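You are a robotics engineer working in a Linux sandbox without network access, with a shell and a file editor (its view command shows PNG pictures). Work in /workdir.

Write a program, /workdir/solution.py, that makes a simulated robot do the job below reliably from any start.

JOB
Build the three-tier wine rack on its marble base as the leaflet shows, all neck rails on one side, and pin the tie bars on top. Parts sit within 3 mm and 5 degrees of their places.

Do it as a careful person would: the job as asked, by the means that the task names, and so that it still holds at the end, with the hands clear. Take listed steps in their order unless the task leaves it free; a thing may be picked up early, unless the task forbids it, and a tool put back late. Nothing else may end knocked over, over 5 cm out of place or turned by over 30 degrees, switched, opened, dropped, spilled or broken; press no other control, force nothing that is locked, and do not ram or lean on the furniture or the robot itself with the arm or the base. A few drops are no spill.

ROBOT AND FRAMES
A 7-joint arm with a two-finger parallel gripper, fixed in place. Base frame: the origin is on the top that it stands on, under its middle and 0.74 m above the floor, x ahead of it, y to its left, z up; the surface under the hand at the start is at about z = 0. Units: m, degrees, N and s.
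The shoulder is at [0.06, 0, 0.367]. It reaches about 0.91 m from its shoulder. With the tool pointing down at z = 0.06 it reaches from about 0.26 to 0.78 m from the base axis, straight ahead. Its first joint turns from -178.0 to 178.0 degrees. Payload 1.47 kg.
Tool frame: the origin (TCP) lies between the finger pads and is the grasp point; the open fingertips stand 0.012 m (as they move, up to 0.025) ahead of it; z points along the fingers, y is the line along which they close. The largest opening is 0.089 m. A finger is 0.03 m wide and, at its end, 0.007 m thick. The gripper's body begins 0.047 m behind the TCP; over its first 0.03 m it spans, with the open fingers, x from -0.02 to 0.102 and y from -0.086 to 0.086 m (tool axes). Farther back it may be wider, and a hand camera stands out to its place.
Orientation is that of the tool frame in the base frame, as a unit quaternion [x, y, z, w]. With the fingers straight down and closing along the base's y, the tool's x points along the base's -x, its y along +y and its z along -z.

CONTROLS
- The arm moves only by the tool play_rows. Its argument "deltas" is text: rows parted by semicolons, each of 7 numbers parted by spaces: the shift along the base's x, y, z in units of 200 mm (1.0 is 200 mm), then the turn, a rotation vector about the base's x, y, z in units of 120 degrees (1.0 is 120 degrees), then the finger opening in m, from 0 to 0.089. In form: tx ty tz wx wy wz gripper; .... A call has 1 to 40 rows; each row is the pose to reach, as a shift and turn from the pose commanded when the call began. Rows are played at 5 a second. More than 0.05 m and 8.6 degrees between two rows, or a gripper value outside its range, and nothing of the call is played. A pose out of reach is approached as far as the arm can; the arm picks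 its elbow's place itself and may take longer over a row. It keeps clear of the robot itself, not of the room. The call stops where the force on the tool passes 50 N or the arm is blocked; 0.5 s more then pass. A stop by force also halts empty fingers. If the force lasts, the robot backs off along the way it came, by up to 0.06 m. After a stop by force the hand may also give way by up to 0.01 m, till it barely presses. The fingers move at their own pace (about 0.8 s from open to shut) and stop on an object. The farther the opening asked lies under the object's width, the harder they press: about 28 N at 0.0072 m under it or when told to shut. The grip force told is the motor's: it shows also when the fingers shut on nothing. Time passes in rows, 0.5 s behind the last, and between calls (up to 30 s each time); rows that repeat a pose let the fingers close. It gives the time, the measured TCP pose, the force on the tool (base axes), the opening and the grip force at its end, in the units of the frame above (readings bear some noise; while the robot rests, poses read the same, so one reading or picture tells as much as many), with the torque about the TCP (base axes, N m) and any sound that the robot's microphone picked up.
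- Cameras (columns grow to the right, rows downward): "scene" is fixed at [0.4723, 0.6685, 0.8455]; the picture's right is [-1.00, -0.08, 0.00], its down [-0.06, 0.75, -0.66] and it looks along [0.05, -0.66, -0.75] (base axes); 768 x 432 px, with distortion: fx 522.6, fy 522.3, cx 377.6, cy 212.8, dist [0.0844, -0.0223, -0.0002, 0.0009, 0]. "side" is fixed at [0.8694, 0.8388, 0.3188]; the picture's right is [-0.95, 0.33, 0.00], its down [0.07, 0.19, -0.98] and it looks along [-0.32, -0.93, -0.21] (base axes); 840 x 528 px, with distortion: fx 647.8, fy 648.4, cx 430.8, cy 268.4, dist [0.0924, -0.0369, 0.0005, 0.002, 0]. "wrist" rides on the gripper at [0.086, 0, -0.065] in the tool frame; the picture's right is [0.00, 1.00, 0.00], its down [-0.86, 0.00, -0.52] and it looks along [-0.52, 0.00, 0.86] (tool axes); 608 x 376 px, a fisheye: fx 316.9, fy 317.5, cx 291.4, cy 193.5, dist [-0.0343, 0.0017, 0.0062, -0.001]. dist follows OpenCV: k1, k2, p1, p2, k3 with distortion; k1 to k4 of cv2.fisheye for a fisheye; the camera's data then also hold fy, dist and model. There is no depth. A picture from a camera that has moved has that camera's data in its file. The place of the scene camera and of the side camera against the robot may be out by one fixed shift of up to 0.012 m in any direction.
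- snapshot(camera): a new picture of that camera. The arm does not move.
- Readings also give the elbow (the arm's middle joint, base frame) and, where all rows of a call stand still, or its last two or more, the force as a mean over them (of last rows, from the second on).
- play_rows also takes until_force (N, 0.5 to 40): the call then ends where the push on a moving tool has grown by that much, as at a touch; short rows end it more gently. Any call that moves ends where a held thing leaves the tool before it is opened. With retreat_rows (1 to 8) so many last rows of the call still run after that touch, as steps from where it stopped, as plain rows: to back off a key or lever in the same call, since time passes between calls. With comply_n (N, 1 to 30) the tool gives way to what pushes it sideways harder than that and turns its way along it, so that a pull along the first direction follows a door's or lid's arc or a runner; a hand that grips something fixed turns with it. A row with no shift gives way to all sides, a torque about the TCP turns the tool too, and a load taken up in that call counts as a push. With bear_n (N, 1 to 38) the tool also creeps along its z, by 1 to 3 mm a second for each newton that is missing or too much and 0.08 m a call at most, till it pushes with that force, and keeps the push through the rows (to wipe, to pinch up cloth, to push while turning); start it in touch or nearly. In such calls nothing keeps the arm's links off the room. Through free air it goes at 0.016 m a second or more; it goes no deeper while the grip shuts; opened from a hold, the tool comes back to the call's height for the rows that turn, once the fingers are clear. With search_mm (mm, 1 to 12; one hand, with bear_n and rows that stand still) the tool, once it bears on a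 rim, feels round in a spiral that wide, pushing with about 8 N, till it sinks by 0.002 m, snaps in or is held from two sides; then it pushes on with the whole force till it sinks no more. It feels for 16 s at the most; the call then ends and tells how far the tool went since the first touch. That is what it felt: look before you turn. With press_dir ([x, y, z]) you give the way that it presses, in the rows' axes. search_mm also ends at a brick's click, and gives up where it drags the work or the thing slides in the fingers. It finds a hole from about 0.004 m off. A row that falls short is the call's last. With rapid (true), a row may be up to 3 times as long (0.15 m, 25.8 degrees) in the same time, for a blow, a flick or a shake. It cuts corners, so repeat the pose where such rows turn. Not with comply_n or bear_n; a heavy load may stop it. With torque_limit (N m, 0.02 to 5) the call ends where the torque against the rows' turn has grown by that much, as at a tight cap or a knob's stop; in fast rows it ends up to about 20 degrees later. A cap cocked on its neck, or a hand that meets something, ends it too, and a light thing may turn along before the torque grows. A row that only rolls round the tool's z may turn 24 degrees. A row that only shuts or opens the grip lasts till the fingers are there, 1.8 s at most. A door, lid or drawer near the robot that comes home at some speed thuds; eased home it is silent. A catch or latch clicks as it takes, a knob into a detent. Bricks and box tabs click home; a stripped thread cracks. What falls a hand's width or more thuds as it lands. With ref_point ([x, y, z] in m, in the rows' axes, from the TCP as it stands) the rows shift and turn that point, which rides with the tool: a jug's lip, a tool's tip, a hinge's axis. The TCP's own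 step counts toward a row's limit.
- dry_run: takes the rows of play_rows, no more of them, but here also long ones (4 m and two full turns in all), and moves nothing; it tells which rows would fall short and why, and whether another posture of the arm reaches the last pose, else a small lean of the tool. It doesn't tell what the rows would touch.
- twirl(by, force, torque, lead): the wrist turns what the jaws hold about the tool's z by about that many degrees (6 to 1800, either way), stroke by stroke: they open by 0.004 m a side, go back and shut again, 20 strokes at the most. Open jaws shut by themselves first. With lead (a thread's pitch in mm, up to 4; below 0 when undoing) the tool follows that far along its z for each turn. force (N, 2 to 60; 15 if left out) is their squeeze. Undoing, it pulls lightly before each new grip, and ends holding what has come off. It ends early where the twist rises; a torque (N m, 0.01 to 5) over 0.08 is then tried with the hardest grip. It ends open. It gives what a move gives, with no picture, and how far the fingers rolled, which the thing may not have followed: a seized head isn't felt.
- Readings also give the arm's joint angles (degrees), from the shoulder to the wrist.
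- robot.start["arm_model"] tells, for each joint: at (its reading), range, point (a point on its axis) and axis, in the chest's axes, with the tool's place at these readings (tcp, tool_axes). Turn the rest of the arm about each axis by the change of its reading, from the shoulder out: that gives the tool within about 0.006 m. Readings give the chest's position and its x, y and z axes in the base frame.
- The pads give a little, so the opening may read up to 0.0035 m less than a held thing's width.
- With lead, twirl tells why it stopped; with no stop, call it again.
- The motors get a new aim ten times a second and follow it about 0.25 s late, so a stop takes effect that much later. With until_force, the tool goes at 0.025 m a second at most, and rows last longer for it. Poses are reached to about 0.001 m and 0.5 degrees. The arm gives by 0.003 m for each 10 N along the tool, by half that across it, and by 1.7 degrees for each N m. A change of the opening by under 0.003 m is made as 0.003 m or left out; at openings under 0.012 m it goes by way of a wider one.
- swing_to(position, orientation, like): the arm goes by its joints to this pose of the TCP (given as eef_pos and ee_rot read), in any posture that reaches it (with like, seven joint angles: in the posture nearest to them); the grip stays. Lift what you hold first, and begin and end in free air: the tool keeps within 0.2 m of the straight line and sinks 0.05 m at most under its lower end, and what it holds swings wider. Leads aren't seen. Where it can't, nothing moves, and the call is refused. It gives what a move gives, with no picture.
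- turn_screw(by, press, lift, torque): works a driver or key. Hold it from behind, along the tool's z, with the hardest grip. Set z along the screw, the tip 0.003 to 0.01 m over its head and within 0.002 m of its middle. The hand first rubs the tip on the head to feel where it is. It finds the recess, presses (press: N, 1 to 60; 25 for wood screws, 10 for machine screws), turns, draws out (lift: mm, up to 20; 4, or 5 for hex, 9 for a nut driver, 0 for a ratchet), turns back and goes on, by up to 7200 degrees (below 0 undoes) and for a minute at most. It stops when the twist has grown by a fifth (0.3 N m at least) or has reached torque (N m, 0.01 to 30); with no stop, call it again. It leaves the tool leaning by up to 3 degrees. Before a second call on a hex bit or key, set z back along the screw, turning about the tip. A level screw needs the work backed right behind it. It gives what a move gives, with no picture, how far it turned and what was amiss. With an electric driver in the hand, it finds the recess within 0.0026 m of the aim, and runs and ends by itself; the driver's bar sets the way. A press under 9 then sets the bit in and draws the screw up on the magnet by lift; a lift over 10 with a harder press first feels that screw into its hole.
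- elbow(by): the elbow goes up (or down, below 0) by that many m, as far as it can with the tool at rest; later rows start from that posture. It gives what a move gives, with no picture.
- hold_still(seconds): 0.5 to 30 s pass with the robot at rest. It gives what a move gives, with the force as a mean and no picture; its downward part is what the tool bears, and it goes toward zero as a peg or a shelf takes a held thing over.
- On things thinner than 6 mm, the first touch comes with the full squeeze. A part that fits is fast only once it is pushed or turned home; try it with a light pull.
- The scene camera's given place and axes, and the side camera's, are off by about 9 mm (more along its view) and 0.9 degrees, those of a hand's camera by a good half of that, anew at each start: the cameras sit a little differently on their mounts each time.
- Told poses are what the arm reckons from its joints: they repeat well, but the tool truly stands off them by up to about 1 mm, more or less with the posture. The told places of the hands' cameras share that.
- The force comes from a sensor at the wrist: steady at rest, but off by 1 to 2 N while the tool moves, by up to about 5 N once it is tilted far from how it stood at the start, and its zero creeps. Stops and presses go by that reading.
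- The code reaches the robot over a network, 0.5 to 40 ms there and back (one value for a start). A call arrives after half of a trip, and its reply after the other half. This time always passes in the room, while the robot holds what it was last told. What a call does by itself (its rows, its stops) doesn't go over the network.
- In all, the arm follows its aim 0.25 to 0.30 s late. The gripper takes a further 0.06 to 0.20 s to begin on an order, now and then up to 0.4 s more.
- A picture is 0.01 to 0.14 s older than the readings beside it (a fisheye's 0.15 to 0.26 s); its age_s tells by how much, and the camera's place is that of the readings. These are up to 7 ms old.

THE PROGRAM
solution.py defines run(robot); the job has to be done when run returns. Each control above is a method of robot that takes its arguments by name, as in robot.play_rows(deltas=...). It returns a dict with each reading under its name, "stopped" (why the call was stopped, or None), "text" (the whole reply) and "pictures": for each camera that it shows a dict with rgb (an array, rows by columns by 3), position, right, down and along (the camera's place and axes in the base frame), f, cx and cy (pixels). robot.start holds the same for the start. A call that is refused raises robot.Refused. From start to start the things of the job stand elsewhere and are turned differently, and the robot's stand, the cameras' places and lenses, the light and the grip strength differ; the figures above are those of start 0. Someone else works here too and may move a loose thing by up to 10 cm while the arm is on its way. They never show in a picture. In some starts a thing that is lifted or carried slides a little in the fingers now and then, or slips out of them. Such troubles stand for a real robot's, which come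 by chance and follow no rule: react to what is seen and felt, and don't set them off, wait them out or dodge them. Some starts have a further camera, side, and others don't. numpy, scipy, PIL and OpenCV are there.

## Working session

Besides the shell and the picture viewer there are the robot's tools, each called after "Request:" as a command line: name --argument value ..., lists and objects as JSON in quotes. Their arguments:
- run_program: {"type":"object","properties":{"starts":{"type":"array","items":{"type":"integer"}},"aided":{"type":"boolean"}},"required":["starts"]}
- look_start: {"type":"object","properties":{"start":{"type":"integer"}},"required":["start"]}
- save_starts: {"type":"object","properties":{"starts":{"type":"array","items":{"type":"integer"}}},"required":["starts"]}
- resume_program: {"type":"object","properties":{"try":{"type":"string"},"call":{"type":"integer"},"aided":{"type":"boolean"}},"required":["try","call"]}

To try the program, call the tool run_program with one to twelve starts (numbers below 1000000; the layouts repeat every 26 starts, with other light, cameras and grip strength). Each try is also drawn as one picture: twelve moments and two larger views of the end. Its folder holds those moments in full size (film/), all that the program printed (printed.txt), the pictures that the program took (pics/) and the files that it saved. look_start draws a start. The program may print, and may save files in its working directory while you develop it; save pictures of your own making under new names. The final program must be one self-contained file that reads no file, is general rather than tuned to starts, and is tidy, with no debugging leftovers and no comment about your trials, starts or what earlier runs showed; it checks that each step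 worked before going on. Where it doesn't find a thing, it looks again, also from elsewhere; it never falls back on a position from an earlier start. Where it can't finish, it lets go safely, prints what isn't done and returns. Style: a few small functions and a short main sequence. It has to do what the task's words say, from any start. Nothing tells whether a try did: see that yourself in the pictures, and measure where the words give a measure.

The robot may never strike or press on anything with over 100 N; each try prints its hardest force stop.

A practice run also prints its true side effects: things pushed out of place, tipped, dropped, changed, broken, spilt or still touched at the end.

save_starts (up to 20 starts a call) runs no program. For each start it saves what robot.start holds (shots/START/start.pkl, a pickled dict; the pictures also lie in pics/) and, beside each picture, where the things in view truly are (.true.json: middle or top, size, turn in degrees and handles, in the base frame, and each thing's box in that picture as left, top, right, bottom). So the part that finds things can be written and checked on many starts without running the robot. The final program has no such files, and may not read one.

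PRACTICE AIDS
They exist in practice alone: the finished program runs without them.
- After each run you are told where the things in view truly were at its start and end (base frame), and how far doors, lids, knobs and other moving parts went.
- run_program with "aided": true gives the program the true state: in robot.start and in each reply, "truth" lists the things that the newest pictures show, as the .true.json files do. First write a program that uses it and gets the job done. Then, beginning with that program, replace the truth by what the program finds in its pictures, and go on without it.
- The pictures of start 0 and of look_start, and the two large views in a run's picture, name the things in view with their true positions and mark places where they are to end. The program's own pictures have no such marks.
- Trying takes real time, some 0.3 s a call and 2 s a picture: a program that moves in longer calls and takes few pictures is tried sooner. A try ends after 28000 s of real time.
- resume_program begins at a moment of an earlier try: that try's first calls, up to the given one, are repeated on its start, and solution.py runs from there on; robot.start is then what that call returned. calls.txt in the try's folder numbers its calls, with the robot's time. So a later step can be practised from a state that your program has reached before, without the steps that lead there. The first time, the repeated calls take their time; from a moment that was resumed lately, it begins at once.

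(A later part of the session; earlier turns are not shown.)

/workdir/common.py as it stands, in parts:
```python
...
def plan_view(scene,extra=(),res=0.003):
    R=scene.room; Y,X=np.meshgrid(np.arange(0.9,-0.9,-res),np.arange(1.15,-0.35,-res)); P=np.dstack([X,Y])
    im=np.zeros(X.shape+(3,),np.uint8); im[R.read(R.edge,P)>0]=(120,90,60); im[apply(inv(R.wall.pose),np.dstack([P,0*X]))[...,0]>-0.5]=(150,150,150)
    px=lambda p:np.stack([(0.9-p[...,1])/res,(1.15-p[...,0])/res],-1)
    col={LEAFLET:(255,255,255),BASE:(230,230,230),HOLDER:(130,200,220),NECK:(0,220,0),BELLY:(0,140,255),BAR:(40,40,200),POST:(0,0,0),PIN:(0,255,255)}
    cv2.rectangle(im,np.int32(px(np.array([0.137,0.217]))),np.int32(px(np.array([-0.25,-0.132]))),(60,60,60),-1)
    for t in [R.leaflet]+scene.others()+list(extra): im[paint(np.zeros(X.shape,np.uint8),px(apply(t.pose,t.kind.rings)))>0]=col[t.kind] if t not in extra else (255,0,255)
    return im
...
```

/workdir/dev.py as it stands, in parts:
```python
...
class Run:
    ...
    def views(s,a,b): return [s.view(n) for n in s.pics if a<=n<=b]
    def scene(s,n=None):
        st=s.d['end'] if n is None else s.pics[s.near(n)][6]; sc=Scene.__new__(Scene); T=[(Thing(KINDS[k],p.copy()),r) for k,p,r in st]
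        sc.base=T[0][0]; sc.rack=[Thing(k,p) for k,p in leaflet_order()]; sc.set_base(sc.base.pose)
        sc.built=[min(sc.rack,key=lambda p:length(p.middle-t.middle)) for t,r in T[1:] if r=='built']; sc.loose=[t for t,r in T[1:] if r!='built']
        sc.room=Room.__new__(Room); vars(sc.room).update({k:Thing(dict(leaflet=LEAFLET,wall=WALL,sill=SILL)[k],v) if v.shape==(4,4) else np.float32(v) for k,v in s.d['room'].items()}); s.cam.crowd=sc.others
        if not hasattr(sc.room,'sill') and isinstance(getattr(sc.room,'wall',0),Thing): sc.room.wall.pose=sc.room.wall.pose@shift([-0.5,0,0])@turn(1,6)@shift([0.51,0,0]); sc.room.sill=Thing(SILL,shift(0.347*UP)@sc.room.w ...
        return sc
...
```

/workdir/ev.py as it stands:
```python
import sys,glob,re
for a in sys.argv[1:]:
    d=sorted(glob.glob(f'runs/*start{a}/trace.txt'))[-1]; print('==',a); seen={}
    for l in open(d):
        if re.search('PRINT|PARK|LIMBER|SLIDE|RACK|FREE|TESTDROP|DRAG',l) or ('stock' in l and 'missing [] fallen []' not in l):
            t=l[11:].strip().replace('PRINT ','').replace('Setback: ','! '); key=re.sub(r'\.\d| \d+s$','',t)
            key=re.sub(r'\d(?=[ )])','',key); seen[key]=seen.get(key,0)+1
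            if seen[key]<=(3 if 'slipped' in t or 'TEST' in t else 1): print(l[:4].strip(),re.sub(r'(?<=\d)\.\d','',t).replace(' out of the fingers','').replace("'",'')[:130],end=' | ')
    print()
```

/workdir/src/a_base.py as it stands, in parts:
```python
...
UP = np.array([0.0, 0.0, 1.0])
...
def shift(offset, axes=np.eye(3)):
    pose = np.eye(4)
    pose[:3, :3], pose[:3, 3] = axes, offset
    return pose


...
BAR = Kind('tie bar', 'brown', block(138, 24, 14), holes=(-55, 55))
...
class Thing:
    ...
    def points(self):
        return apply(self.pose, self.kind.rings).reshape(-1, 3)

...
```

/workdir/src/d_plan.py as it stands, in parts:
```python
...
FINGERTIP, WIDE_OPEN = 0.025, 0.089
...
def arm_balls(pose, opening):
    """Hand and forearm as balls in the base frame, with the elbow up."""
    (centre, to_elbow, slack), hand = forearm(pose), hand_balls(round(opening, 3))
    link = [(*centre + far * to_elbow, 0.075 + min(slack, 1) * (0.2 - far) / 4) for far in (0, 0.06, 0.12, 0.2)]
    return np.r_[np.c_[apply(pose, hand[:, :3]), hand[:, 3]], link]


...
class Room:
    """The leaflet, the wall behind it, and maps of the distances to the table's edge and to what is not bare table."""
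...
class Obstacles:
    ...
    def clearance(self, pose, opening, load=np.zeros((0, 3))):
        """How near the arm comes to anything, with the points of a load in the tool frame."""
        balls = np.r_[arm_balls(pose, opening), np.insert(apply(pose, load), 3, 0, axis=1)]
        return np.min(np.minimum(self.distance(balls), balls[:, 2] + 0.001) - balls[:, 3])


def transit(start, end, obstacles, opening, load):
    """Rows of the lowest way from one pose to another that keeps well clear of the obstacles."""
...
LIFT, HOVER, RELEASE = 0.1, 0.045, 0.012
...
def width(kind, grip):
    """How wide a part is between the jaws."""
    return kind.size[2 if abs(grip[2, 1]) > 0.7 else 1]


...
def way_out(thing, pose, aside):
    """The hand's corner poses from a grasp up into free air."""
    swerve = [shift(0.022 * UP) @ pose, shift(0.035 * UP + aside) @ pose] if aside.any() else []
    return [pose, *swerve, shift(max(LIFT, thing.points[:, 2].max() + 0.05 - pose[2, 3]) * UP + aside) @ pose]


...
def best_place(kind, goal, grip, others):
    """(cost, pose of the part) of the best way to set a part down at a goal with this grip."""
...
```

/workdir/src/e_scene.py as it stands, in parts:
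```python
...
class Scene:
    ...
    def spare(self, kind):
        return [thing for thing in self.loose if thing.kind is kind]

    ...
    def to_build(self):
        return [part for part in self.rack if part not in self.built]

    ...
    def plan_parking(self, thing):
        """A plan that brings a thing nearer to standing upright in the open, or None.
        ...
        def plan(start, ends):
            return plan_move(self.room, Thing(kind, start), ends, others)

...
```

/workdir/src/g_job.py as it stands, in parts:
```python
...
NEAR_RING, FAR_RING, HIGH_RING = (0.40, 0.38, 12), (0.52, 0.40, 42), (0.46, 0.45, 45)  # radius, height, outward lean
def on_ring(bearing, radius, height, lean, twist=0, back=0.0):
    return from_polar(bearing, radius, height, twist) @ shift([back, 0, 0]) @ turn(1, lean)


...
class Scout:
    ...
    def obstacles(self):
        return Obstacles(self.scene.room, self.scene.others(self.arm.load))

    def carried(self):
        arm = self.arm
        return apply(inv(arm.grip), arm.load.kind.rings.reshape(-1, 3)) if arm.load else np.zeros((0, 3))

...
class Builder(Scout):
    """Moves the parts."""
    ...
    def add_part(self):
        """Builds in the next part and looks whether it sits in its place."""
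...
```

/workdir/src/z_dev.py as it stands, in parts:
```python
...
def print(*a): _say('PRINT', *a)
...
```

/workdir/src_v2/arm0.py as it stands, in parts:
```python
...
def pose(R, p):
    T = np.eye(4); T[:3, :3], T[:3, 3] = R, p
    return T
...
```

```bash
cd /workdir && cat > t18.py <<'E'
from dev import *
r=Run(214); print(r.dir); n=[n for n in r.pics if n>r.first][12]; sc=r.scene(n); sc.room=Room(r.views(2,r.first-1),sc.base); print([t.kind.name[:2] for t in sc.loose])
cv2.imwrite('v/a.png',plan_view(sc,res=0.002)[250:700,250:800])
for t in sc.spare(BAR):
    p=sc.plan_parking(t); print(np.round(t.middle,3),p and p.cost)
import dev; dev.can_rise=lambda *a:True
for t in sc.spare(BAR):
    p=sc.plan_parking(t); print(np.round(t.middle,3),p and (p.cost,p.aside))
E
python3 t18.py; python3 ev.py 214; tail -3 runs/012_start214/trace.txt
```

```text
/workdir/runs/011_start214
['po', 'ne', 'ne', 'be', 'be', 'ti', 'ti', 'po', 'po', 'po', 'po', 'po', 'po', 'po', 'pi', 'pi']
[ 0.256 -0.077  0.007] 1.7625999060377076
[ 0.158 -0.092  0.007] None
[ 0.256 -0.077  0.007] (np.float64(1.7625999060377076), array([ 0.00694593, -0.03939231,  0.        ]))
[ 0.158 -0.092  0.007] None
== 214
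38 stock 12 views; missing {pin: 2} fallen [] 14s | 74 PARK tie bar (157 -92 7) | 105 ! out of reach, approached as far as the arm can. | 109 Not done: out of reach, approached as far as the arm can | tail: cannot open 'runs/012_start214/trace.txt' for reading: No such file or directory
```

View /workdir/v/a.png

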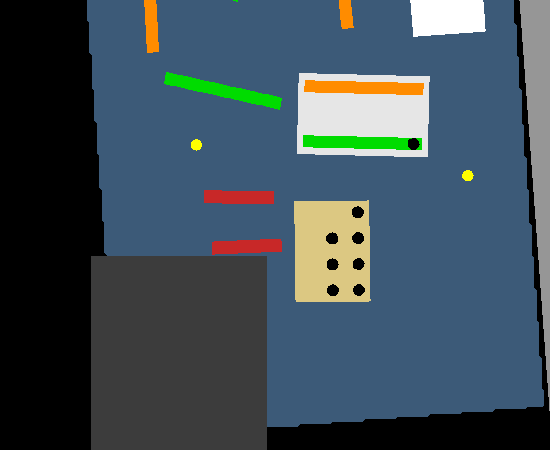

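```bash
cd /workdir && cat > dry.py <<'E'
from dev import *
class FakeArm:
    load=None; grip=None; jaws=opening=WIDE_OPEN
class Dry(Builder):
    def travel(s,pose):
        a=s.arm; rows=transit(a.aim,pose,s.obstacles(),a.opening,s.carried()); ob=s.obstacles()
        g=min(ob.clearance(x,a.opening,s.carried()) for x in rows)
        if g<0.004: s.out.append('gap%.0f'%(g*1000))
        a.aim=a.pose=pose
    def pick(s,thing,plan):
        a=s.arm; s.travel(way_out(thing,thing.pose@plan.grip,plan.aside)[-1]); a.load,a.grip=thing,plan.grip; a.opening=width(thing.kind,plan.grip); thing.pose=a.pose@inv(a.grip)
        if plan.cost>1.5: s.out.append('%s%.1f'%(thing.kind.name[:2],plan.cost))
    def place(s,goal,support):
        a=s.arm; goal=best_place(a.load.kind,goal,a.grip,s.obstacles())[1]; s.travel(shift(HOVER*UP)@goal@a.grip); t=a.load; t.pose=goal; a.load=None; a.opening+=RELEASE
        P=goal@a.grip; rise=t.points[:,2].max()+0.01-arm_balls(P,a.opening)[:,2].min(); a.aim=a.pose=shift(min(rise,HOVER)*UP)@P
    def set_down(s,place): s.out.append('P(%s@%d)'%(s.arm.load.kind.name[:2],len(s.scene.built))); Builder.set_down(s,place)
def dry(sc):
    import dev; dev.is_in_place=lambda *a,**k:True
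    a=FakeArm(); a.aim=a.pose=on_ring(0,*NEAR_RING); a.look=lambda:None; b=Dry(a); b.scene=sc; b.out=[]; t0=time.time()
    try:
        for _ in sc.to_build(): b.add_part()
    except Setback as e: b.out.append('FAIL %d %s'%(len(sc.built),e))
    return ' '.join(b.out)+' %.0fs'%(time.time()-t0)
def first_scene(s):
    r=Run(s); sc=r.scene(r.first)
    if s<216: sc.room=Room(r.views(2,r.first-1),sc.base)
    return sc
if __name__=='__main__':
    for s in map(int,sys.argv[1:]): print(s,s%26,dry(first_scene(s)),flush=True)
E
timeout 570 python3 dry.py 214 215 210 227 222 213 > o1.txt 2>&1 & timeout 570 python3 dry.py 224 226 219 220 212 209 > o2.txt 2>&1; wait; cat o1.txt o2.txt
```

```text
214 6 ti1.6 ti3.3 P(ti@15) FAIL 18 there is no pin that can be taken 46s
215 7 P(ti@2) ti2.7 P(ti@2) 108s
210 2 be1.8 P(be@2) ti2.1 P(ti@2) 117s
227 19 gap2 gap3 gap4 169s
222 14 P(be@2) ti1.9 P(ti@2) 117s
224 16 ne1.5 P(be@2) be1.7 P(be@2) 154s
226 18 be1.9 gap3 ti2.3 102s
219 11 be2.1 P(be@2) ti2.7 P(ti@2) 123s
220 12 P(be@2) ti2.0 P(ti@2) 109s
```

Request:
run_program --starts '[228,229,230,231,232,233,234,236,237,240,252,253]'

```text
start 228: the program ran to its end; ended at 491 s after 209 calls; force stops 0; side effects: none; picture: runs/015_start228/film.png
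truly, at the start (base frame, m): marble base middle [0.28, 0.401, 0.018], turned -91.0 degrees; neck rail middle [0.094, 0.693, 0.02], turned -34.0 degrees; belly rail middle [0.378, 0.68, 0.02], turned -88.0 degrees; rack post middle [0.33, 0.17, 0.053], turned -83.0 degrees; rack post middle [0.336, 0.119, 0.053], turned -83.0 degrees; rack post middle [0.343, 0.067, 0.053], turned -83.0 degrees; rack post middle [0.349, 0.015, 0.053], turned -83.0 degrees; neck rail middle [0.256, 0.678, 0.02], turned -94.0 degrees; belly rail middle [0.428, 0.707, 0.02], turned -88.0 degrees; rack post middle [0.382, 0.176, 0.053], turned -83.0 degrees; rack post middle [0.388, 0.125, 0.053], turned -83.0 degrees; rack post middle [0.394, 0.073, 0.053], turned -83.0 degrees; rack post middle [0.4, 0.021, 0.053], turned -83.0 degrees; neck rail middle [0.314, 0.706, 0.02], turned -90.0 degrees; belly rail middle [0.475, 0.572, 0.02], turned -94.0 degrees; tie bar middle [0.121, 0.479, 0.007], turned -129.0 degrees
truly, at the end (base frame, m): marble base middle [0.28, 0.401, 0.018], turned -91.0 degrees; neck rail middle [0.225, 0.402, 0.04], turned -91.0 degrees; belly rail middle [0.335, 0.4, 0.04], turned -91.0 degrees; rack post middle [0.333, 0.299, 0.091], turned -91.0 degrees; rack post middle [0.335, 0.502, 0.091], turned -76.0 degrees; rack post middle [0.343, 0.067, 0.053], turned -83.0 degrees; rack post middle [0.349, 0.015, 0.053], turned -83.0 degrees; neck rail middle [0.252, 0.678, 0.02], turned -91.0 degrees; belly rail middle [0.587, 0.054, 0.02], turned -84.0 degrees; rack post middle [0.223, 0.299, 0.091], turned -76.0 degrees; rack post middle [0.226, 0.505, 0.091], turned -61.0 degrees; rack post middle [0.394, 0.073, 0.053], turned -83.0 degrees; rack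 post middle [0.4, 0.021, 0.053], turned -83.0 degrees; neck rail middle [0.284, 0.709, 0.023], turned -91.0 degrees; belly rail middle [0.475, 0.572, 0.02], turned -94.0 degrees; tie bar middle [0.121, 0.479, 0.007], turned -129.0 degrees
built 6 calls 209 setbacks 8

start 229: the program ran to its end; ended at 925 s after 454 calls; force stops 0; side effects: none; picture: runs/015_start229/film.png
truly, at the start (base frame, m): marble base middle [0.487, -0.231, 0.018], turned 76.0 degrees; neck rail middle [0.628, -0.141, 0.02], turned 92.0 degrees; belly rail middle [0.832, -0.167, 0.02], turned 176.0 degrees; rack post middle [0.317, -0.205, 0.053], turned -172.0 degrees; rack post middle [0.265, -0.213, 0.053], turned -172.0 degrees; rack post middle [0.214, -0.22, 0.053], turned -172.0 degrees; rack post middle [0.162, -0.228, 0.053], turned -172.0 degrees; neck rail middle [0.762, 0.074, 0.02], turned 158.0 degrees; belly rail middle [0.805, -0.227, 0.02], turned -173.0 degrees; rack post middle [0.324, -0.257, 0.053], turned -172.0 degrees; rack post middle [0.273, -0.264, 0.053], turned -172.0 degrees; rack post middle [0.221, -0.272, 0.053], turned -172.0 degrees; rack post middle [0.17, -0.279, 0.053], turned -172.0 degrees; neck rail middle [0.825, -0.107, 0.02], turned 179.0 degrees; belly rail middle [0.803, -0.279, 0.02], turned -177.0 degrees; tie bar middle [0.365, 0.134, 0.007], turned 165.0 degrees
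truly, at the end (base frame, m): marble base middle [0.487, -0.231, 0.018], turned 76.0 degrees; neck rail middle [0.434, -0.218, 0.04], turned 76.0 degrees; belly rail middle [0.54, -0.245, 0.142], turned -104.0 degrees; rack post middle [0.516, -0.344, 0.091], turned -179.0 degrees; rack post middle [0.566, -0.146, 0.091], turned -149.0 degrees; rack post middle [0.459, -0.119, 0.193], turned -150.0 degrees; rack post middle [0.565, -0.147, 0.193], turned -119.0 degrees; neck rail middle [0.434, -0.217, 0.142], turned 75.0 degrees; belly rail middle [0.541, -0.245, 0.04], turned 76.0 degrees; rack post middle [0.408, -0.317, 0.091], turned -179.0 degrees; rack post middle [0.459, -0.118, 0.091], turned -150.0 degrees; rack post middle [0.408, -0.315, 0.193], turned -179.0 degrees; rack post middle [0.516, -0.344, 0.193], turned -149.0 degrees; neck rail middle [0.859, -0.198, 0.011], turned -178.0 degrees; belly rail middle [0.105, -0.428, 0.02], turned 6.0 degrees; tie bar middle [0.365, 0.134, 0.007], turned 165.0 degrees
built 12 calls 454 setbacks 10

start 230: the program ran to its end; ended at 1416 s after 644 calls; force stops 0; side effects: none; picture: runs/015_start230/film.png
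truly, at the start (base frame, m): marble base middle [0.463, 0.168, 0.018], turned 90.0 degrees; neck rail middle [0.734, 0.387, 0.02], turned 180.0 degrees; belly rail middle [0.819, 0.212, 0.02], turned -147.0 degrees; rack post middle [0.374, -0.091, 0.053], turned -146.0 degrees; rack post middle [0.33, -0.12, 0.053], turned -146.0 degrees; rack post middle [0.287, -0.149, 0.053], turned -146.0 degrees; rack post middle [0.244, -0.177, 0.053], turned -146.0 degrees; neck rail middle [0.759, 0.253, 0.02], turned -158.0 degrees; belly rail middle [0.634, -0.076, 0.02], turned -141.0 degrees; rack post middle [0.402, -0.134, 0.053], turned -146.0 degrees; rack post middle [0.359, -0.163, 0.053], turned -146.0 degrees; rack post middle [0.316, -0.192, 0.053], turned -146.0 degrees; rack post middle [0.272, -0.221, 0.053], turned -146.0 degrees; neck rail middle [0.851, 0.142, 0.02], turned 34.0 degrees; belly rail middle [0.879, 0.065, 0.02], turned -153.0 degrees; tie bar middle [0.248, 0.067, 0.007], turned -165.0 degrees
truly, at the end (base frame, m): marble base middle [0.463, 0.168, 0.018], turned 90.0 degrees; neck rail middle [0.408, 0.169, 0.04], turned 90.0 degrees; belly rail middle [0.518, 0.168, 0.04], turned -90.0 degrees; rack post middle [0.518, 0.067, 0.091], turned -120.0 degrees; rack post middle [0.519, 0.271, 0.091], turned -104.0 degrees; rack post middle [0.407, 0.27, 0.193], turned -90.0 degrees; rack post middle [0.517, 0.27, 0.193], turned -73.0 degrees; neck rail middle [0.409, 0.168, 0.244], turned -90.0 degrees; belly rail middle [0.517, 0.168, 0.244], turned -90.0 degrees; rack post middle [0.408, 0.067, 0.091], turned -120.0 degrees; rack post middle [0.408, 0.27, 0.091], turned -90.0 degrees; rack post middle [0.408, 0.066, 0.193], turned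 -119.0 degrees; rack post middle [0.517, 0.066, 0.193], turned -89.0 degrees; neck rail middle [0.408, 0.168, 0.142], turned 90.0 degrees; belly rail middle [0.518, 0.169, 0.142], turned 90.0 degrees; tie bar middle [0.453, 0.273, 0.086], turned 1.0 degrees
built 17 calls 644 setbacks 8

start 231: the program ran to its end; ended at 961 s after 427 calls; force stops 0; side effects: none; picture: runs/015_start231/film.png
truly, at the start (base frame, m): marble base middle [0.367, 0.311, 0.018], turned -125.0 degrees; neck rail middle [0.184, 0.501, 0.02], turned -140.0 degrees; belly rail middle [0.578, 0.517, 0.02], turned -121.0 degrees; rack post middle [0.477, 0.128, 0.053], turned -102.0 degrees; rack post middle [0.466, 0.077, 0.053], turned -102.0 degrees; rack post middle [0.456, 0.026, 0.053], turned -102.0 degrees; rack post middle [0.445, -0.025, 0.053], turned -102.0 degrees; neck rail middle [0.455, 0.703, 0.02], turned -97.0 degrees; belly rail middle [0.537, 0.32, 0.02], turned -129.0 degrees; rack post middle [0.527, 0.117, 0.053], turned -102.0 degrees; rack post middle [0.517, 0.066, 0.053], turned -102.0 degrees; rack post middle [0.507, 0.015, 0.053], turned -102.0 degrees; rack post middle [0.496, -0.036, 0.053], turned -102.0 degrees; neck rail middle [0.517, 0.595, 0.02], turned -114.0 degrees; belly rail middle [0.675, 0.545, 0.02], turned 50.0 degrees; tie bar middle [0.23, -0.012, 0.007], turned -35.0 degrees
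truly, at the end (base frame, m): marble base middle [0.367, 0.311, 0.018], turned -125.0 degrees; neck rail middle [0.322, 0.342, 0.142], turned -125.0 degrees; belly rail middle [0.412, 0.28, 0.04], turned -125.0 degrees; rack post middle [0.264, 0.259, 0.091], turned -80.0 degrees; rack post middle [0.38, 0.426, 0.091], turned -80.0 degrees; rack post middle [0.38, 0.426, 0.193], turned -80.0 degrees; rack post middle [0.471, 0.364, 0.193], turned -65.0 degrees; neck rail middle [0.322, 0.343, 0.244], turned 55.0 degrees; belly rail middle [0.412, 0.28, 0.142], turned -125.0 degrees; rack post middle [0.354, 0.196, 0.091], turned -95.0 degrees; rack post middle [0.471, 0.364, 0.091], turned -95.0 degrees; rack post middle [0.264, 0.259, 0.193], turned -80.0 degrees; rack post middle [0.354, 0.197, 0.193], turned -50.0 degrees; neck rail middle [0.322, 0.343, 0.04], turned -125.0 degrees; belly rail middle [0.413, 0.28, 0.244], turned -125.0 degrees; tie bar middle [0.31, 0.228, 0.271], turned -35.0 degrees
built 20 calls 427 setbacks 1

start 232: the program ran to its end; ended at 934 s after 446 calls; force stops 0; side effects: none; picture: runs/015_start232/film.png
truly, at the start (base frame, m): marble base middle [0.449, -0.223, 0.018], turned -104.0 degrees; neck rail middle [0.694, -0.101, 0.02], turned 0.0 degrees; belly rail middle [0.696, -0.321, 0.02], turned 176.0 degrees; rack post middle [0.29, -0.288, 0.053], turned 170.0 degrees; rack post middle [0.239, -0.28, 0.053], turned 170.0 degrees; rack post middle [0.187, -0.271, 0.053], turned 170.0 degrees; rack post middle [0.136, -0.262, 0.053], turned 170.0 degrees; neck rail middle [0.712, -0.193, 0.02], turned 161.0 degrees; belly rail middle [0.712, -0.365, 0.02], turned 174.0 degrees; rack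 post middle [0.281, -0.34, 0.053], turned 170.0 degrees; rack post middle [0.23, -0.331, 0.053], turned 170.0 degrees; rack post middle [0.179, -0.322, 0.053], turned 170.0 degrees; rack post middle [0.127, -0.313, 0.053], turned 170.0 degrees; neck rail middle [0.706, -0.261, 0.02], turned -4.0 degrees; belly rail middle [0.713, -0.418, 0.02], turned 179.0 degrees; tie bar middle [0.201, -0.047, 0.007], turned 72.0 degrees
truly, at the end (base frame, m): marble base middle [0.449, -0.223, 0.018], turned -104.0 degrees; neck rail middle [0.396, -0.209, 0.142], turned -104.0 degrees; belly rail middle [0.502, -0.237, 0.244], turned 76.0 degrees; rack post middle [0.371, -0.308, 0.091], turned -179.0 degrees; rack post middle [0.528, -0.138, 0.091], turned -149.0 degrees; rack post middle [0.421, -0.11, 0.193], turned -149.0 degrees; rack post middle [0.528, -0.137, 0.193], turned -38.0 degrees; neck rail middle [0.396, -0.209, 0.04], turned 76.0 degrees; belly rail middle [0.503, -0.236, 0.142], turned 76.0 degrees; rack post middle [0.477, -0.335, 0.091], turned -179.0 degrees; rack post middle [0.421, -0.11, 0.091], turned -149.0 degrees; rack post middle [0.371, -0.308, 0.193], turned -179.0 degrees; rack post middle [0.478, -0.335, 0.193], turned -149.0 degrees; neck rail middle [0.396, -0.209, 0.244], turned -104.0 degrees; belly rail middle [0.503, -0.236, 0.04], turned 76.0 degrees; tie bar middle [0.424, -0.322, 0.271], turned -14.0 degrees
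built 20 calls 446 setbacks 1

start 233: the program ran to its end; ended at 1136 s after 429 calls; force stops 0; side effects: none; picture: runs/015_start233/film.png
truly, at the start (base frame, m): marble base middle [0.44, 0.143, 0.018], turned -48.0 degrees; neck rail middle [0.466, 0.405, 0.02], turned -53.0 degrees; belly rail middle [0.76, 0.264, 0.02], turned -132.0 degrees; rack post middle [0.339, -0.049, 0.053], turned -130.0 degrees; rack post middle [0.305, -0.088, 0.053], turned -130.0 degrees; rack post middle [0.272, -0.128, 0.053], turned -130.0 degrees; rack post middle [0.238, -0.168, 0.053], turned -130.0 degrees; neck rail middle [0.649, 0.349, 0.02], turned -138.0 degrees; belly rail middle [0.625, -0.074, 0.02], turned -162.0 degrees; rack post middle [0.379, -0.082, 0.053], turned -130.0 degrees; rack post middle [0.345, -0.122, 0.053], turned -130.0 degrees; rack post middle [0.311, -0.162, 0.053], turned -130.0 degrees; rack post middle [0.278, -0.201, 0.053], turned -130.0 degrees; neck rail middle [0.704, 0.313, 0.02], turned -143.0 degrees; belly rail middle [0.76, 0.179, 0.02], turned -142.0 degrees; tie bar middle [0.281, 0.276, 0.007], turned 31.0 degrees
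truly, at the end (base frame, m): marble base middle [0.44, 0.143, 0.018], turned -48.0 degrees; neck rail middle [0.4, 0.106, 0.244], turned 132.0 degrees; belly rail middle [0.482, 0.18, 0.142], turned 132.0 degrees; rack post middle [0.549, 0.103, 0.091], turned -124.0 degrees; rack post middle [0.415, 0.256, 0.091], turned -93.0 degrees; rack post middle [0.332, 0.182, 0.193], turned -108.0 degrees; rack post middle [0.414, 0.256, 0.193], turned -48.0 degrees; neck rail middle [0.4, 0.106, 0.04], turned 132.0 degrees; belly rail middle [0.481, 0.18, 0.244], turned 131.0 degrees; rack post middle [0.468, 0.03, 0.091], turned -138.0 degrees; rack post middle [0.332, 0.182, 0.091], turned -108.0 degrees; rack post middle [0.467, 0.03, 0.193], turned -138.0 degrees; rack post middle [0.549, 0.103, 0.193], turned -78.0 degrees; neck rail middle [0.4, 0.106, 0.142], turned 132.0 degrees; belly rail middle [0.482, 0.18, 0.04], turned 132.0 degrees; tie bar middle [0.508, 0.067, 0.271], turned 42.0 degrees
built 20 calls 429 setbacks 6

start 234: the program ran to its end; ended at 988 s after 464 calls; force stops 0; side effects: none; picture: runs/015_start234/film.png
truly, at the start (base frame, m): marble base middle [0.462, -0.002, 0.018], turned -139.0 degrees; neck rail middle [0.441, 0.267, 0.02], turned 24.0 degrees; belly rail middle [0.746, 0.135, 0.02], turned -156.0 degrees; rack post middle [0.384, -0.182, 0.053], turned -138.0 degrees; rack post middle [0.346, -0.217, 0.053], turned -138.0 degrees; rack post middle [0.307, -0.252, 0.053], turned -138.0 degrees; rack post middle [0.269, -0.287, 0.053], turned -138.0 degrees; neck rail middle [0.637, 0.244, 0.02], turned -120.0 degrees; belly rail middle [0.757, 0.026, 0.02], turned 49.0 degrees; rack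 post middle [0.419, -0.221, 0.053], turned -138.0 degrees; rack post middle [0.381, -0.255, 0.053], turned -138.0 degrees; rack post middle [0.342, -0.29, 0.053], turned -138.0 degrees; rack post middle [0.303, -0.325, 0.053], turned -138.0 degrees; neck rail middle [0.683, 0.184, 0.02], turned -138.0 degrees; belly rail middle [0.648, -0.24, 0.02], turned 118.0 degrees; tie bar middle [0.14, -0.335, 0.007], turned 174.0 degrees
truly, at the end (base frame, m): marble base middle [0.462, -0.002, 0.018], turned -139.0 degrees; neck rail middle [0.425, 0.039, 0.04], turned 41.0 degrees; belly rail middle [0.498, -0.044, 0.04], turned -139.0 degrees; rack post middle [0.349, -0.028, 0.091], turned -139.0 degrees; rack post middle [0.575, 0.023, 0.091], turned -139.0 degrees; rack post middle [0.575, 0.024, 0.193], turned -94.0 degrees; rack post middle [0.501, 0.106, 0.193], turned -34.0 degrees; neck rail middle [0.425, 0.039, 0.244], turned -139.0 degrees; belly rail middle [0.498, -0.043, 0.142], turned 41.0 degrees; rack post middle [0.422, -0.111, 0.091], turned -154.0 degrees; rack post middle [0.502, 0.106, 0.091], turned -124.0 degrees; rack post middle [0.422, -0.111, 0.193], turned -109.0 degrees; rack post middle [0.349, -0.029, 0.193], turned -49.0 degrees; neck rail middle [0.426, 0.039, 0.142], turned -139.0 degrees; belly rail middle [0.499, -0.043, 0.244], turned -139.0 degrees; tie bar middle [0.386, -0.07, 0.271], turned 132.0 degrees
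built 20 calls 464 setbacks 2

start 236: the program ran to its end; ended at 1032 s after 478 calls; force stops 0; side effects: none; picture: runs/015_start236/film.png
truly, at the start (base frame, m): marble base middle [0.416, -0.369, 0.018], turned 83.0 degrees; neck rail middle [0.472, -0.098, 0.02], turned 24.0 degrees; belly rail middle [0.676, -0.355, 0.02], turned 178.0 degrees; rack post middle [0.237, -0.351, 0.053], turned 178.0 degrees; rack post middle [0.185, -0.35, 0.053], turned 178.0 degrees; rack post middle [0.133, -0.349, 0.053], turned 178.0 degrees; rack post middle [0.081, -0.347, 0.053], turned 178.0 degrees; neck rail middle [0.695, -0.239, 0.02], turned -177.0 degrees; belly rail middle [0.657, -0.4, 0.02], turned -179.0 degrees; rack post middle [0.236, -0.403, 0.053], turned 178.0 degrees; rack post middle [0.184, -0.402, 0.053], turned 178.0 degrees; rack post middle [0.132, -0.401, 0.053], turned 178.0 degrees; rack post middle [0.08, -0.399, 0.053], turned 178.0 degrees; neck rail middle [0.706, -0.293, 0.02], turned 178.0 degrees; belly rail middle [0.707, -0.473, 0.02], turned -179.0 degrees; tie bar middle [0.192, -0.11, 0.007], turned 139.0 degrees
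truly, at the end (base frame, m): marble base middle [0.416, -0.369, 0.018], turned 83.0 degrees; neck rail middle [0.361, -0.363, 0.04], turned -97.0 degrees; belly rail middle [0.471, -0.375, 0.04], turned 83.0 degrees; rack post middle [0.459, -0.477, 0.091], turned 173.0 degrees; rack post middle [0.483, -0.275, 0.091], turned -172.0 degrees; rack post middle [0.374, -0.261, 0.193], turned -172.0 degrees; rack post middle [0.484, -0.275, 0.193], turned -127.0 degrees; neck rail middle [0.362, -0.363, 0.142], turned 83.0 degrees; belly rail middle [0.471, -0.377, 0.142], turned 83.0 degrees; rack post middle [0.349, -0.465, 0.091], turned 173.0 degrees; rack post middle [0.374, -0.262, 0.091], turned -172.0 degrees; rack post middle [0.349, -0.464, 0.193], turned 173.0 degrees; rack post middle [0.459, -0.478, 0.193], turned -141.0 degrees; neck rail middle [0.362, -0.363, 0.244], turned 83.0 degrees; belly rail middle [0.472, -0.377, 0.244], turned -97.0 degrees; tie bar middle [0.405, -0.472, 0.271], turned 174.0 degrees
built 20 calls 478 setbacks 3

start 237: the program ran to its end; ended at 915 s after 427 calls; force stops 0; side effects: none; picture: runs/015_start237/film.png
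truly, at the start (base frame, m): marble base middle [0.13, 0.323, 0.018], turned -167.0 degrees; neck rail middle [0.056, 0.598, 0.02], turned 104.0 degrees; belly rail middle [0.278, 0.7, 0.02], turned -83.0 degrees; rack post middle [0.361, 0.131, 0.053], turned -46.0 degrees; rack post middle [0.397, 0.094, 0.053], turned -46.0 degrees; rack post middle [0.433, 0.057, 0.053], turned -46.0 degrees; rack post middle [0.47, 0.019, 0.053], turned -46.0 degrees; neck rail middle [0.165, 0.579, 0.02], turned -76.0 degrees; belly rail middle [0.343, 0.64, 0.02], turned -84.0 degrees; rack post middle [0.398, 0.167, 0.053], turned -46.0 degrees; rack post middle [0.434, 0.13, 0.053], turned -46.0 degrees; rack post middle [0.47, 0.093, 0.053], turned -46.0 degrees; rack post middle [0.507, 0.056, 0.053], turned -46.0 degrees; neck rail middle [0.231, 0.643, 0.02], turned -82.0 degrees; belly rail middle [0.391, 0.65, 0.02], turned -83.0 degrees; tie bar middle [0.173, 0.142, 0.007], turned -47.0 degrees
truly, at the end (base frame, m): marble base middle [0.13, 0.323, 0.018], turned -167.0 degrees; neck rail middle [0.119, 0.376, 0.04], turned 13.0 degrees; belly rail middle [0.142, 0.269, 0.04], turned 12.0 degrees; rack post middle [0.241, 0.291, 0.193], turned -17.0 degrees; rack post middle [0.218, 0.399, 0.193], turned 27.0 degrees; rack post middle [0.242, 0.291, 0.091], turned 13.0 degrees; rack post middle [0.043, 0.247, 0.091], turned 42.0 degrees; neck rail middle [0.118, 0.377, 0.244], turned -167.0 degrees; belly rail middle [0.142, 0.27, 0.142], turned -167.0 degrees; rack post middle [0.043, 0.248, 0.193], turned 13.0 degrees; rack post middle [0.019, 0.355, 0.193], turned 58.0 degrees; rack post middle [0.218, 0.399, 0.091], turned 28.0 degrees; rack post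 middle [0.019, 0.354, 0.091], turned 58.0 degrees; neck rail middle [0.119, 0.377, 0.142], turned -167.0 degrees; belly rail middle [0.142, 0.269, 0.244], turned -168.0 degrees; tie bar middle [0.031, 0.301, 0.271], turned 102.0 degrees
built 20 calls 427 setbacks 1

start 240: the program ran to its end; ended at 1268 s after 579 calls; force stops 0; side effects: none; picture: runs/015_start240/film.png
truly, at the start (base frame, m): marble base middle [0.421, -0.326, 0.018], turned -91.0 degrees; neck rail middle [0.763, -0.098, 0.02], turned 163.0 degrees; belly rail middle [0.665, 0.101, 0.02], turned 3.0 degrees; rack post middle [0.226, -0.262, 0.053], turned -179.0 degrees; rack post middle [0.174, -0.263, 0.053], turned -179.0 degrees; rack post middle [0.122, -0.263, 0.053], turned -179.0 degrees; rack post middle [0.07, -0.264, 0.053], turned -179.0 degrees; neck rail middle [0.469, -0.045, 0.02], turned -103.0 degrees; belly rail middle [0.711, -0.282, 0.02], turned -174.0 degrees; rack post middle [0.227, -0.314, 0.053], turned -179.0 degrees; rack post middle [0.175, -0.315, 0.053], turned -179.0 degrees; rack post middle [0.123, -0.315, 0.053], turned -179.0 degrees; rack post middle [0.071, -0.316, 0.053], turned -179.0 degrees; neck rail middle [0.7, -0.2, 0.02], turned 179.0 degrees; belly rail middle [0.761, -0.342, 0.02], turned -168.0 degrees; tie bar middle [0.158, -0.092, 0.007], turned -88.0 degrees
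truly, at the end (base frame, m): marble base middle [0.421, -0.326, 0.018], turned -91.0 degrees; neck rail middle [0.366, -0.325, 0.142], turned 89.0 degrees; belly rail middle [0.476, -0.328, 0.04], turned -91.0 degrees; rack post middle [0.474, -0.43, 0.091], turned 178.0 degrees; rack post middle [0.478, -0.226, 0.091], turned -167.0 degrees; rack post middle [0.368, -0.223, 0.193], turned -167.0 degrees; rack post middle [0.479, -0.226, 0.193], turned 158.0 degrees; neck rail middle [0.366, -0.325, 0.244], turned 89.0 degrees; belly rail middle [0.476, -0.328, 0.142], turned 88.0 degrees; rack post middle [0.364, -0.428, 0.091], turned 163.0 degrees; rack post middle [0.369, -0.223, 0.091], turned -167.0 degrees; rack post middle [0.364, -0.428, 0.193], turned 164.0 degrees; rack post middle [0.474, -0.43, 0.193], turned -137.0 degrees; neck rail middle [0.367, -0.325, 0.04], turned 89.0 degrees; belly rail middle [0.476, -0.328, 0.244], turned 88.0 degrees; tie bar middle [0.419, -0.429, 0.271], turned 179.0 degrees
built 20 calls 579 setbacks 5

start 252: the program ran to its end; ended at 849 s after 382 calls; force stops 0; side effects: none; picture: runs/015_start252/film.png
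truly, at the start (base frame, m): marble base middle [0.452, -0.459, 0.018], turned -84.0 degrees; neck rail middle [0.724, -0.147, 0.02], turned 18.0 degrees; belly rail middle [0.792, -0.281, 0.02], turned 179.0 degrees; rack post middle [0.308, -0.258, 0.053], turned 177.0 degrees; rack post middle [0.257, -0.255, 0.053], turned 177.0 degrees; rack post middle [0.205, -0.253, 0.053], turned 177.0 degrees; rack post middle [0.153, -0.25, 0.053], turned 177.0 degrees; neck rail middle [0.547, -0.093, 0.02], turned -99.0 degrees; belly rail middle [0.761, -0.321, 0.02], turned 180.0 degrees; rack post middle [0.306, -0.31, 0.053], turned 177.0 degrees; rack post middle [0.254, -0.307, 0.053], turned 177.0 degrees; rack post middle [0.202, -0.305, 0.053], turned 177.0 degrees; rack post middle [0.15, -0.302, 0.053], turned 177.0 degrees; neck rail middle [0.717, -0.234, 0.02], turned -179.0 degrees; belly rail middle [0.699, -0.371, 0.02], turned -2.0 degrees; tie bar middle [0.294, -0.062, 0.007], turned 93.0 degrees
truly, at the end (base frame, m): marble base middle [0.452, -0.459, 0.018], turned -84.0 degrees; neck rail middle [0.398, -0.465, 0.04], turned -84.0 degrees; belly rail middle [0.507, -0.453, 0.244], turned 96.0 degrees; rack post middle [0.518, -0.554, 0.091], turned -99.0 degrees; rack post middle [0.496, -0.352, 0.091], turned -174.0 degrees; rack post middle [0.387, -0.363, 0.193], turned 171.0 degrees; rack post middle [0.497, -0.352, 0.193], turned -159.0 degrees; neck rail middle [0.398, -0.464, 0.142], turned 96.0 degrees; belly rail middle [0.507, -0.454, 0.142], turned 96.0 degrees; rack post middle [0.408, -0.566, 0.091], turned -160.0 degrees; rack post middle [0.387, -0.363, 0.091], turned 171.0 degrees; rack post middle [0.408, -0.566, 0.193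], turned -145.0 degrees; rack post middle [0.517, -0.554, 0.193], turned 127.0 degrees; neck rail middle [0.398, -0.464, 0.244], turned 96.0 degrees; belly rail middle [0.507, -0.453, 0.04], turned -84.0 degrees; tie bar middle [0.463, -0.56, 0.271], turned 6.0 degrees
built 20 calls 382 setbacks 1

start 253: the program ran to its end; ended at 868 s after 361 calls; force stops 0; side effects: none; picture: runs/015_start253/film.png
truly, at the start (base frame, m): marble base middle [0.448, -0.448, 0.018], turned 15.0 degrees; neck rail middle [0.545, 0.126, 0.02], turned -137.0 degrees; belly rail middle [0.729, -0.145, 0.02], turned -176.0 degrees; rack post middle [0.32, -0.241, 0.053], turned -173.0 degrees; rack post middle [0.268, -0.248, 0.053], turned -173.0 degrees; rack post middle [0.217, -0.255, 0.053], turned -173.0 degrees; rack post middle [0.165, -0.261, 0.053], turned -173.0 degrees; neck rail middle [0.762, 0.009, 0.02], turned -177.0 degrees; belly rail middle [0.785, -0.192, 0.02], turned -171.0 degrees; rack post middle [0.327, -0.293, 0.053], turned -173.0 degrees; rack post middle [0.275, -0.299, 0.053], turned -173.0 degrees; rack post middle [0.224, -0.306, 0.053], turned -173.0 degrees; rack post middle [0.172, -0.313, 0.053], turned -173.0 degrees; neck rail middle [0.706, -0.066, 0.02], turned -171.0 degrees; belly rail middle [0.813, -0.246, 0.02], turned -166.0 degrees; tie bar middle [0.396, -0.028, 0.007], turned -83.0 degrees
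truly, at the end (base frame, m): marble base middle [0.448, -0.448, 0.018], turned 15.0 degrees; neck rail middle [0.434, -0.395, 0.142], turned -165.0 degrees; belly rail middle [0.461, -0.502, 0.244], turned 14.0 degrees; rack post middle [0.364, -0.528, 0.091], turned -135.0 degrees; rack post middle [0.532, -0.369, 0.091], turned 180.0 degrees; rack post middle [0.363, -0.528, 0.193], turned -90.0 degrees; rack post middle [0.56, -0.477, 0.193], turned -31.0 degrees; neck rail middle [0.434, -0.395, 0.244], turned -165.0 degrees; belly rail middle [0.462, -0.502, 0.142], turned -166.0 degrees; rack post middle [0.335, -0.421, 0.091], turned 165.0 degrees; rack post middle [0.56, -0.477, 0.091], turned -150.0 degrees; rack post middle [0.335, -0.42, 0.193], turned 164.0 degrees; rack post middle [0.532, -0.369, 0.193], turned -150.0 degrees; neck rail middle [0.434, -0.395, 0.04], turned -165.0 degrees; belly rail middle [0.462, -0.502, 0.04], turned -165.0 degrees; tie bar middle [0.545, -0.423, 0.271], turned -76.0 degrees
built 20 calls 361 setbacks 0
```

```bash
cd /workdir; python3 ev.py 228 229 230 231 232 233 234 236 237 240 252 253
```

```text
== 228
45 ! the neck rail slipped. | 66 SLIDE (0 -0 5) 1 deg | 89 PARK belly rail (427 707 20) | 168 PARK neck rail (251 678 20) | 168 PARK neck rail (284 709 22) | 168 ! there is no neck rail that can be taken. | 209 Not done, because there is no neck rail that can be taken. Still to be fitted: neck rail, belly rail, post, post, post, post, neck | 
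== 229
12 ! out of reach, approached as far as the arm can. | 103 PARK belly rail (831 -167 20) | 123 PARK belly rail (802 -279 20) | 230 ! the neck rail could not be gripped. | 243 PARK neck rail (861 -164 20) | 253 ! the neck rail slipped. | 267 stock 3 views; missing [] fallen [(neck rail, (859 -199 11))] 3s | 267 PARK neck rail (859 -199 11) | 381 ! there is no neck rail that can be taken. | 454 Not done, because there is no neck rail that can be taken. Still to be fitted: neck rail, belly rail, tie bar, tie bar, pin, pin,  | 
== 230
69 PARK neck rail (852 141 20) | 84 PARK belly rail (879 65 20) | 328 LIMBER [68, 58, -84, 72, -121, -94, 175] | 332 ! a move was refused: it found no way there; nothing moved. | 332 FREE HAND | 333 LIMBER [-15, 65, -50, 26, -135, -95, 123] | 339 LIMBER [-15, 83, -42, 27, -136, -74, 81] | 345 LIMBER [22, 76, -96, 99, -88, -82, 175] | 360 LIMBER [45, 24, -32, 84, -157, -79, 57] | 384 SLIDE (-0 0 2) 3 deg | 451 ! the pin is not seen in its place. | 493 ! the pin does not go home. | 550 RACK 20 -> [0, 1, 2, 3, 4, 5, 6, 7, 8, 9, 10, 11, 12, 13, 14, 16, 17] | 550 stock 3 views; missing [tie bar] fallen [(pin, (740 342 22)), (pin, (753 343 9))] 2s | 565 stock 10 views; missing [tie bar] fallen [(pin, (740 343 22)), (pin, (753 344 9))] 5s | 565 PARK pin (740 343 22) | 565 PARK pin (753 344 9) | 565 ! there is no tie bar that can be taken. | 644 Not done, because there is no tie bar that can be taken. Still to be fitted: tie bar, pin, pin. | 
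== 231
69 PARK neck rail (455 704 20) | 87 PARK belly rail (676 547 20) | 105 PARK tie bar (230 -11 7) | 204 ! the belly rail could not be gripped. | 427 The wine rack is built and pinned. | 
== 232
71 PARK tie bar (200 -46 7) | 238 ! the post slipped. | 247 stock 3 views; missing [] fallen [(post, (240 -298 33))] 1s | 247 PARK post (240 -298 33) | 262 SLIDE (-1 -0 1) 2 deg | 446 The wine rack is built and pinned. | 
== 233
73 PARK pin (145 80 22) | 73 PARK tie bar (280 276 7) | 365 ! there is no pin that can be taken. | 380 PARK pin (146 79 22) | 429 The wine rack is built and pinned. | 
== 234
66 ! the belly rail could not be gripped. | 316 LIMBER [-14, 38, 41, 69, 155, -80, -107] | 320 ! a move was refused: it found no way there; nothing moved. | 320 FREE HAND | 321 LIMBER [-68, 78, 108, 105, 90, -94, -175] | 326 LIMBER [-103, 73, 93, 106, 92, -79, -175] | 333 LIMBER [-99, 78, 72, 92, 101, -72, -175] | 348 LIMBER [-40, 20, 52, 95, 154, -78, -52] | 361 stock 3 views; missing [tie bar] fallen [] 1s | 464 The wine rack is built and pinned. | 
== 236
49 ! the neck rail could not be gripped. | 107 PARK belly rail (708 -475 20) | 125 PARK tie bar (192 -111 7) | 166 SLIDE (-0 0 4) 0 deg | 325 SLIDE (1 0 3) 1 deg | 356 ! the tie bar slipped. | 413 ! the pin slipped. | 478 The wine rack is built and pinned. | 
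== 237
90 PARK tie bar (173 142 7) | 103 SLIDE (-2 0 1) 2 deg | 248 ! the post slipped. | 427 The wine rack is built and pinned. | 
== 240
66 ! the belly rail could not be gripped. | 92 PARK tie bar (158 -92 7) | 253 ! the post slipped. | 261 stock 3 views; missing [] fallen [(post, (417 -160 11))] 1s | 261 PARK post (417 -160 11) | 272 ! the tie bar slipped. | 283 PARK neck rail (469 -45 20) | 317 PARK post (578 -110 11) | 388 ! the belly rail slipped. | 401 PARK belly rail (622 -405 20) | 468 ! the tie bar slipped. | 579 The wine rack is built and pinned. | 
== 252
138 ! the neck rail could not be gripped. | 382 The wine rack is built and pinned. | 
== 253
361 The wine rack is built and pinned. | 
```

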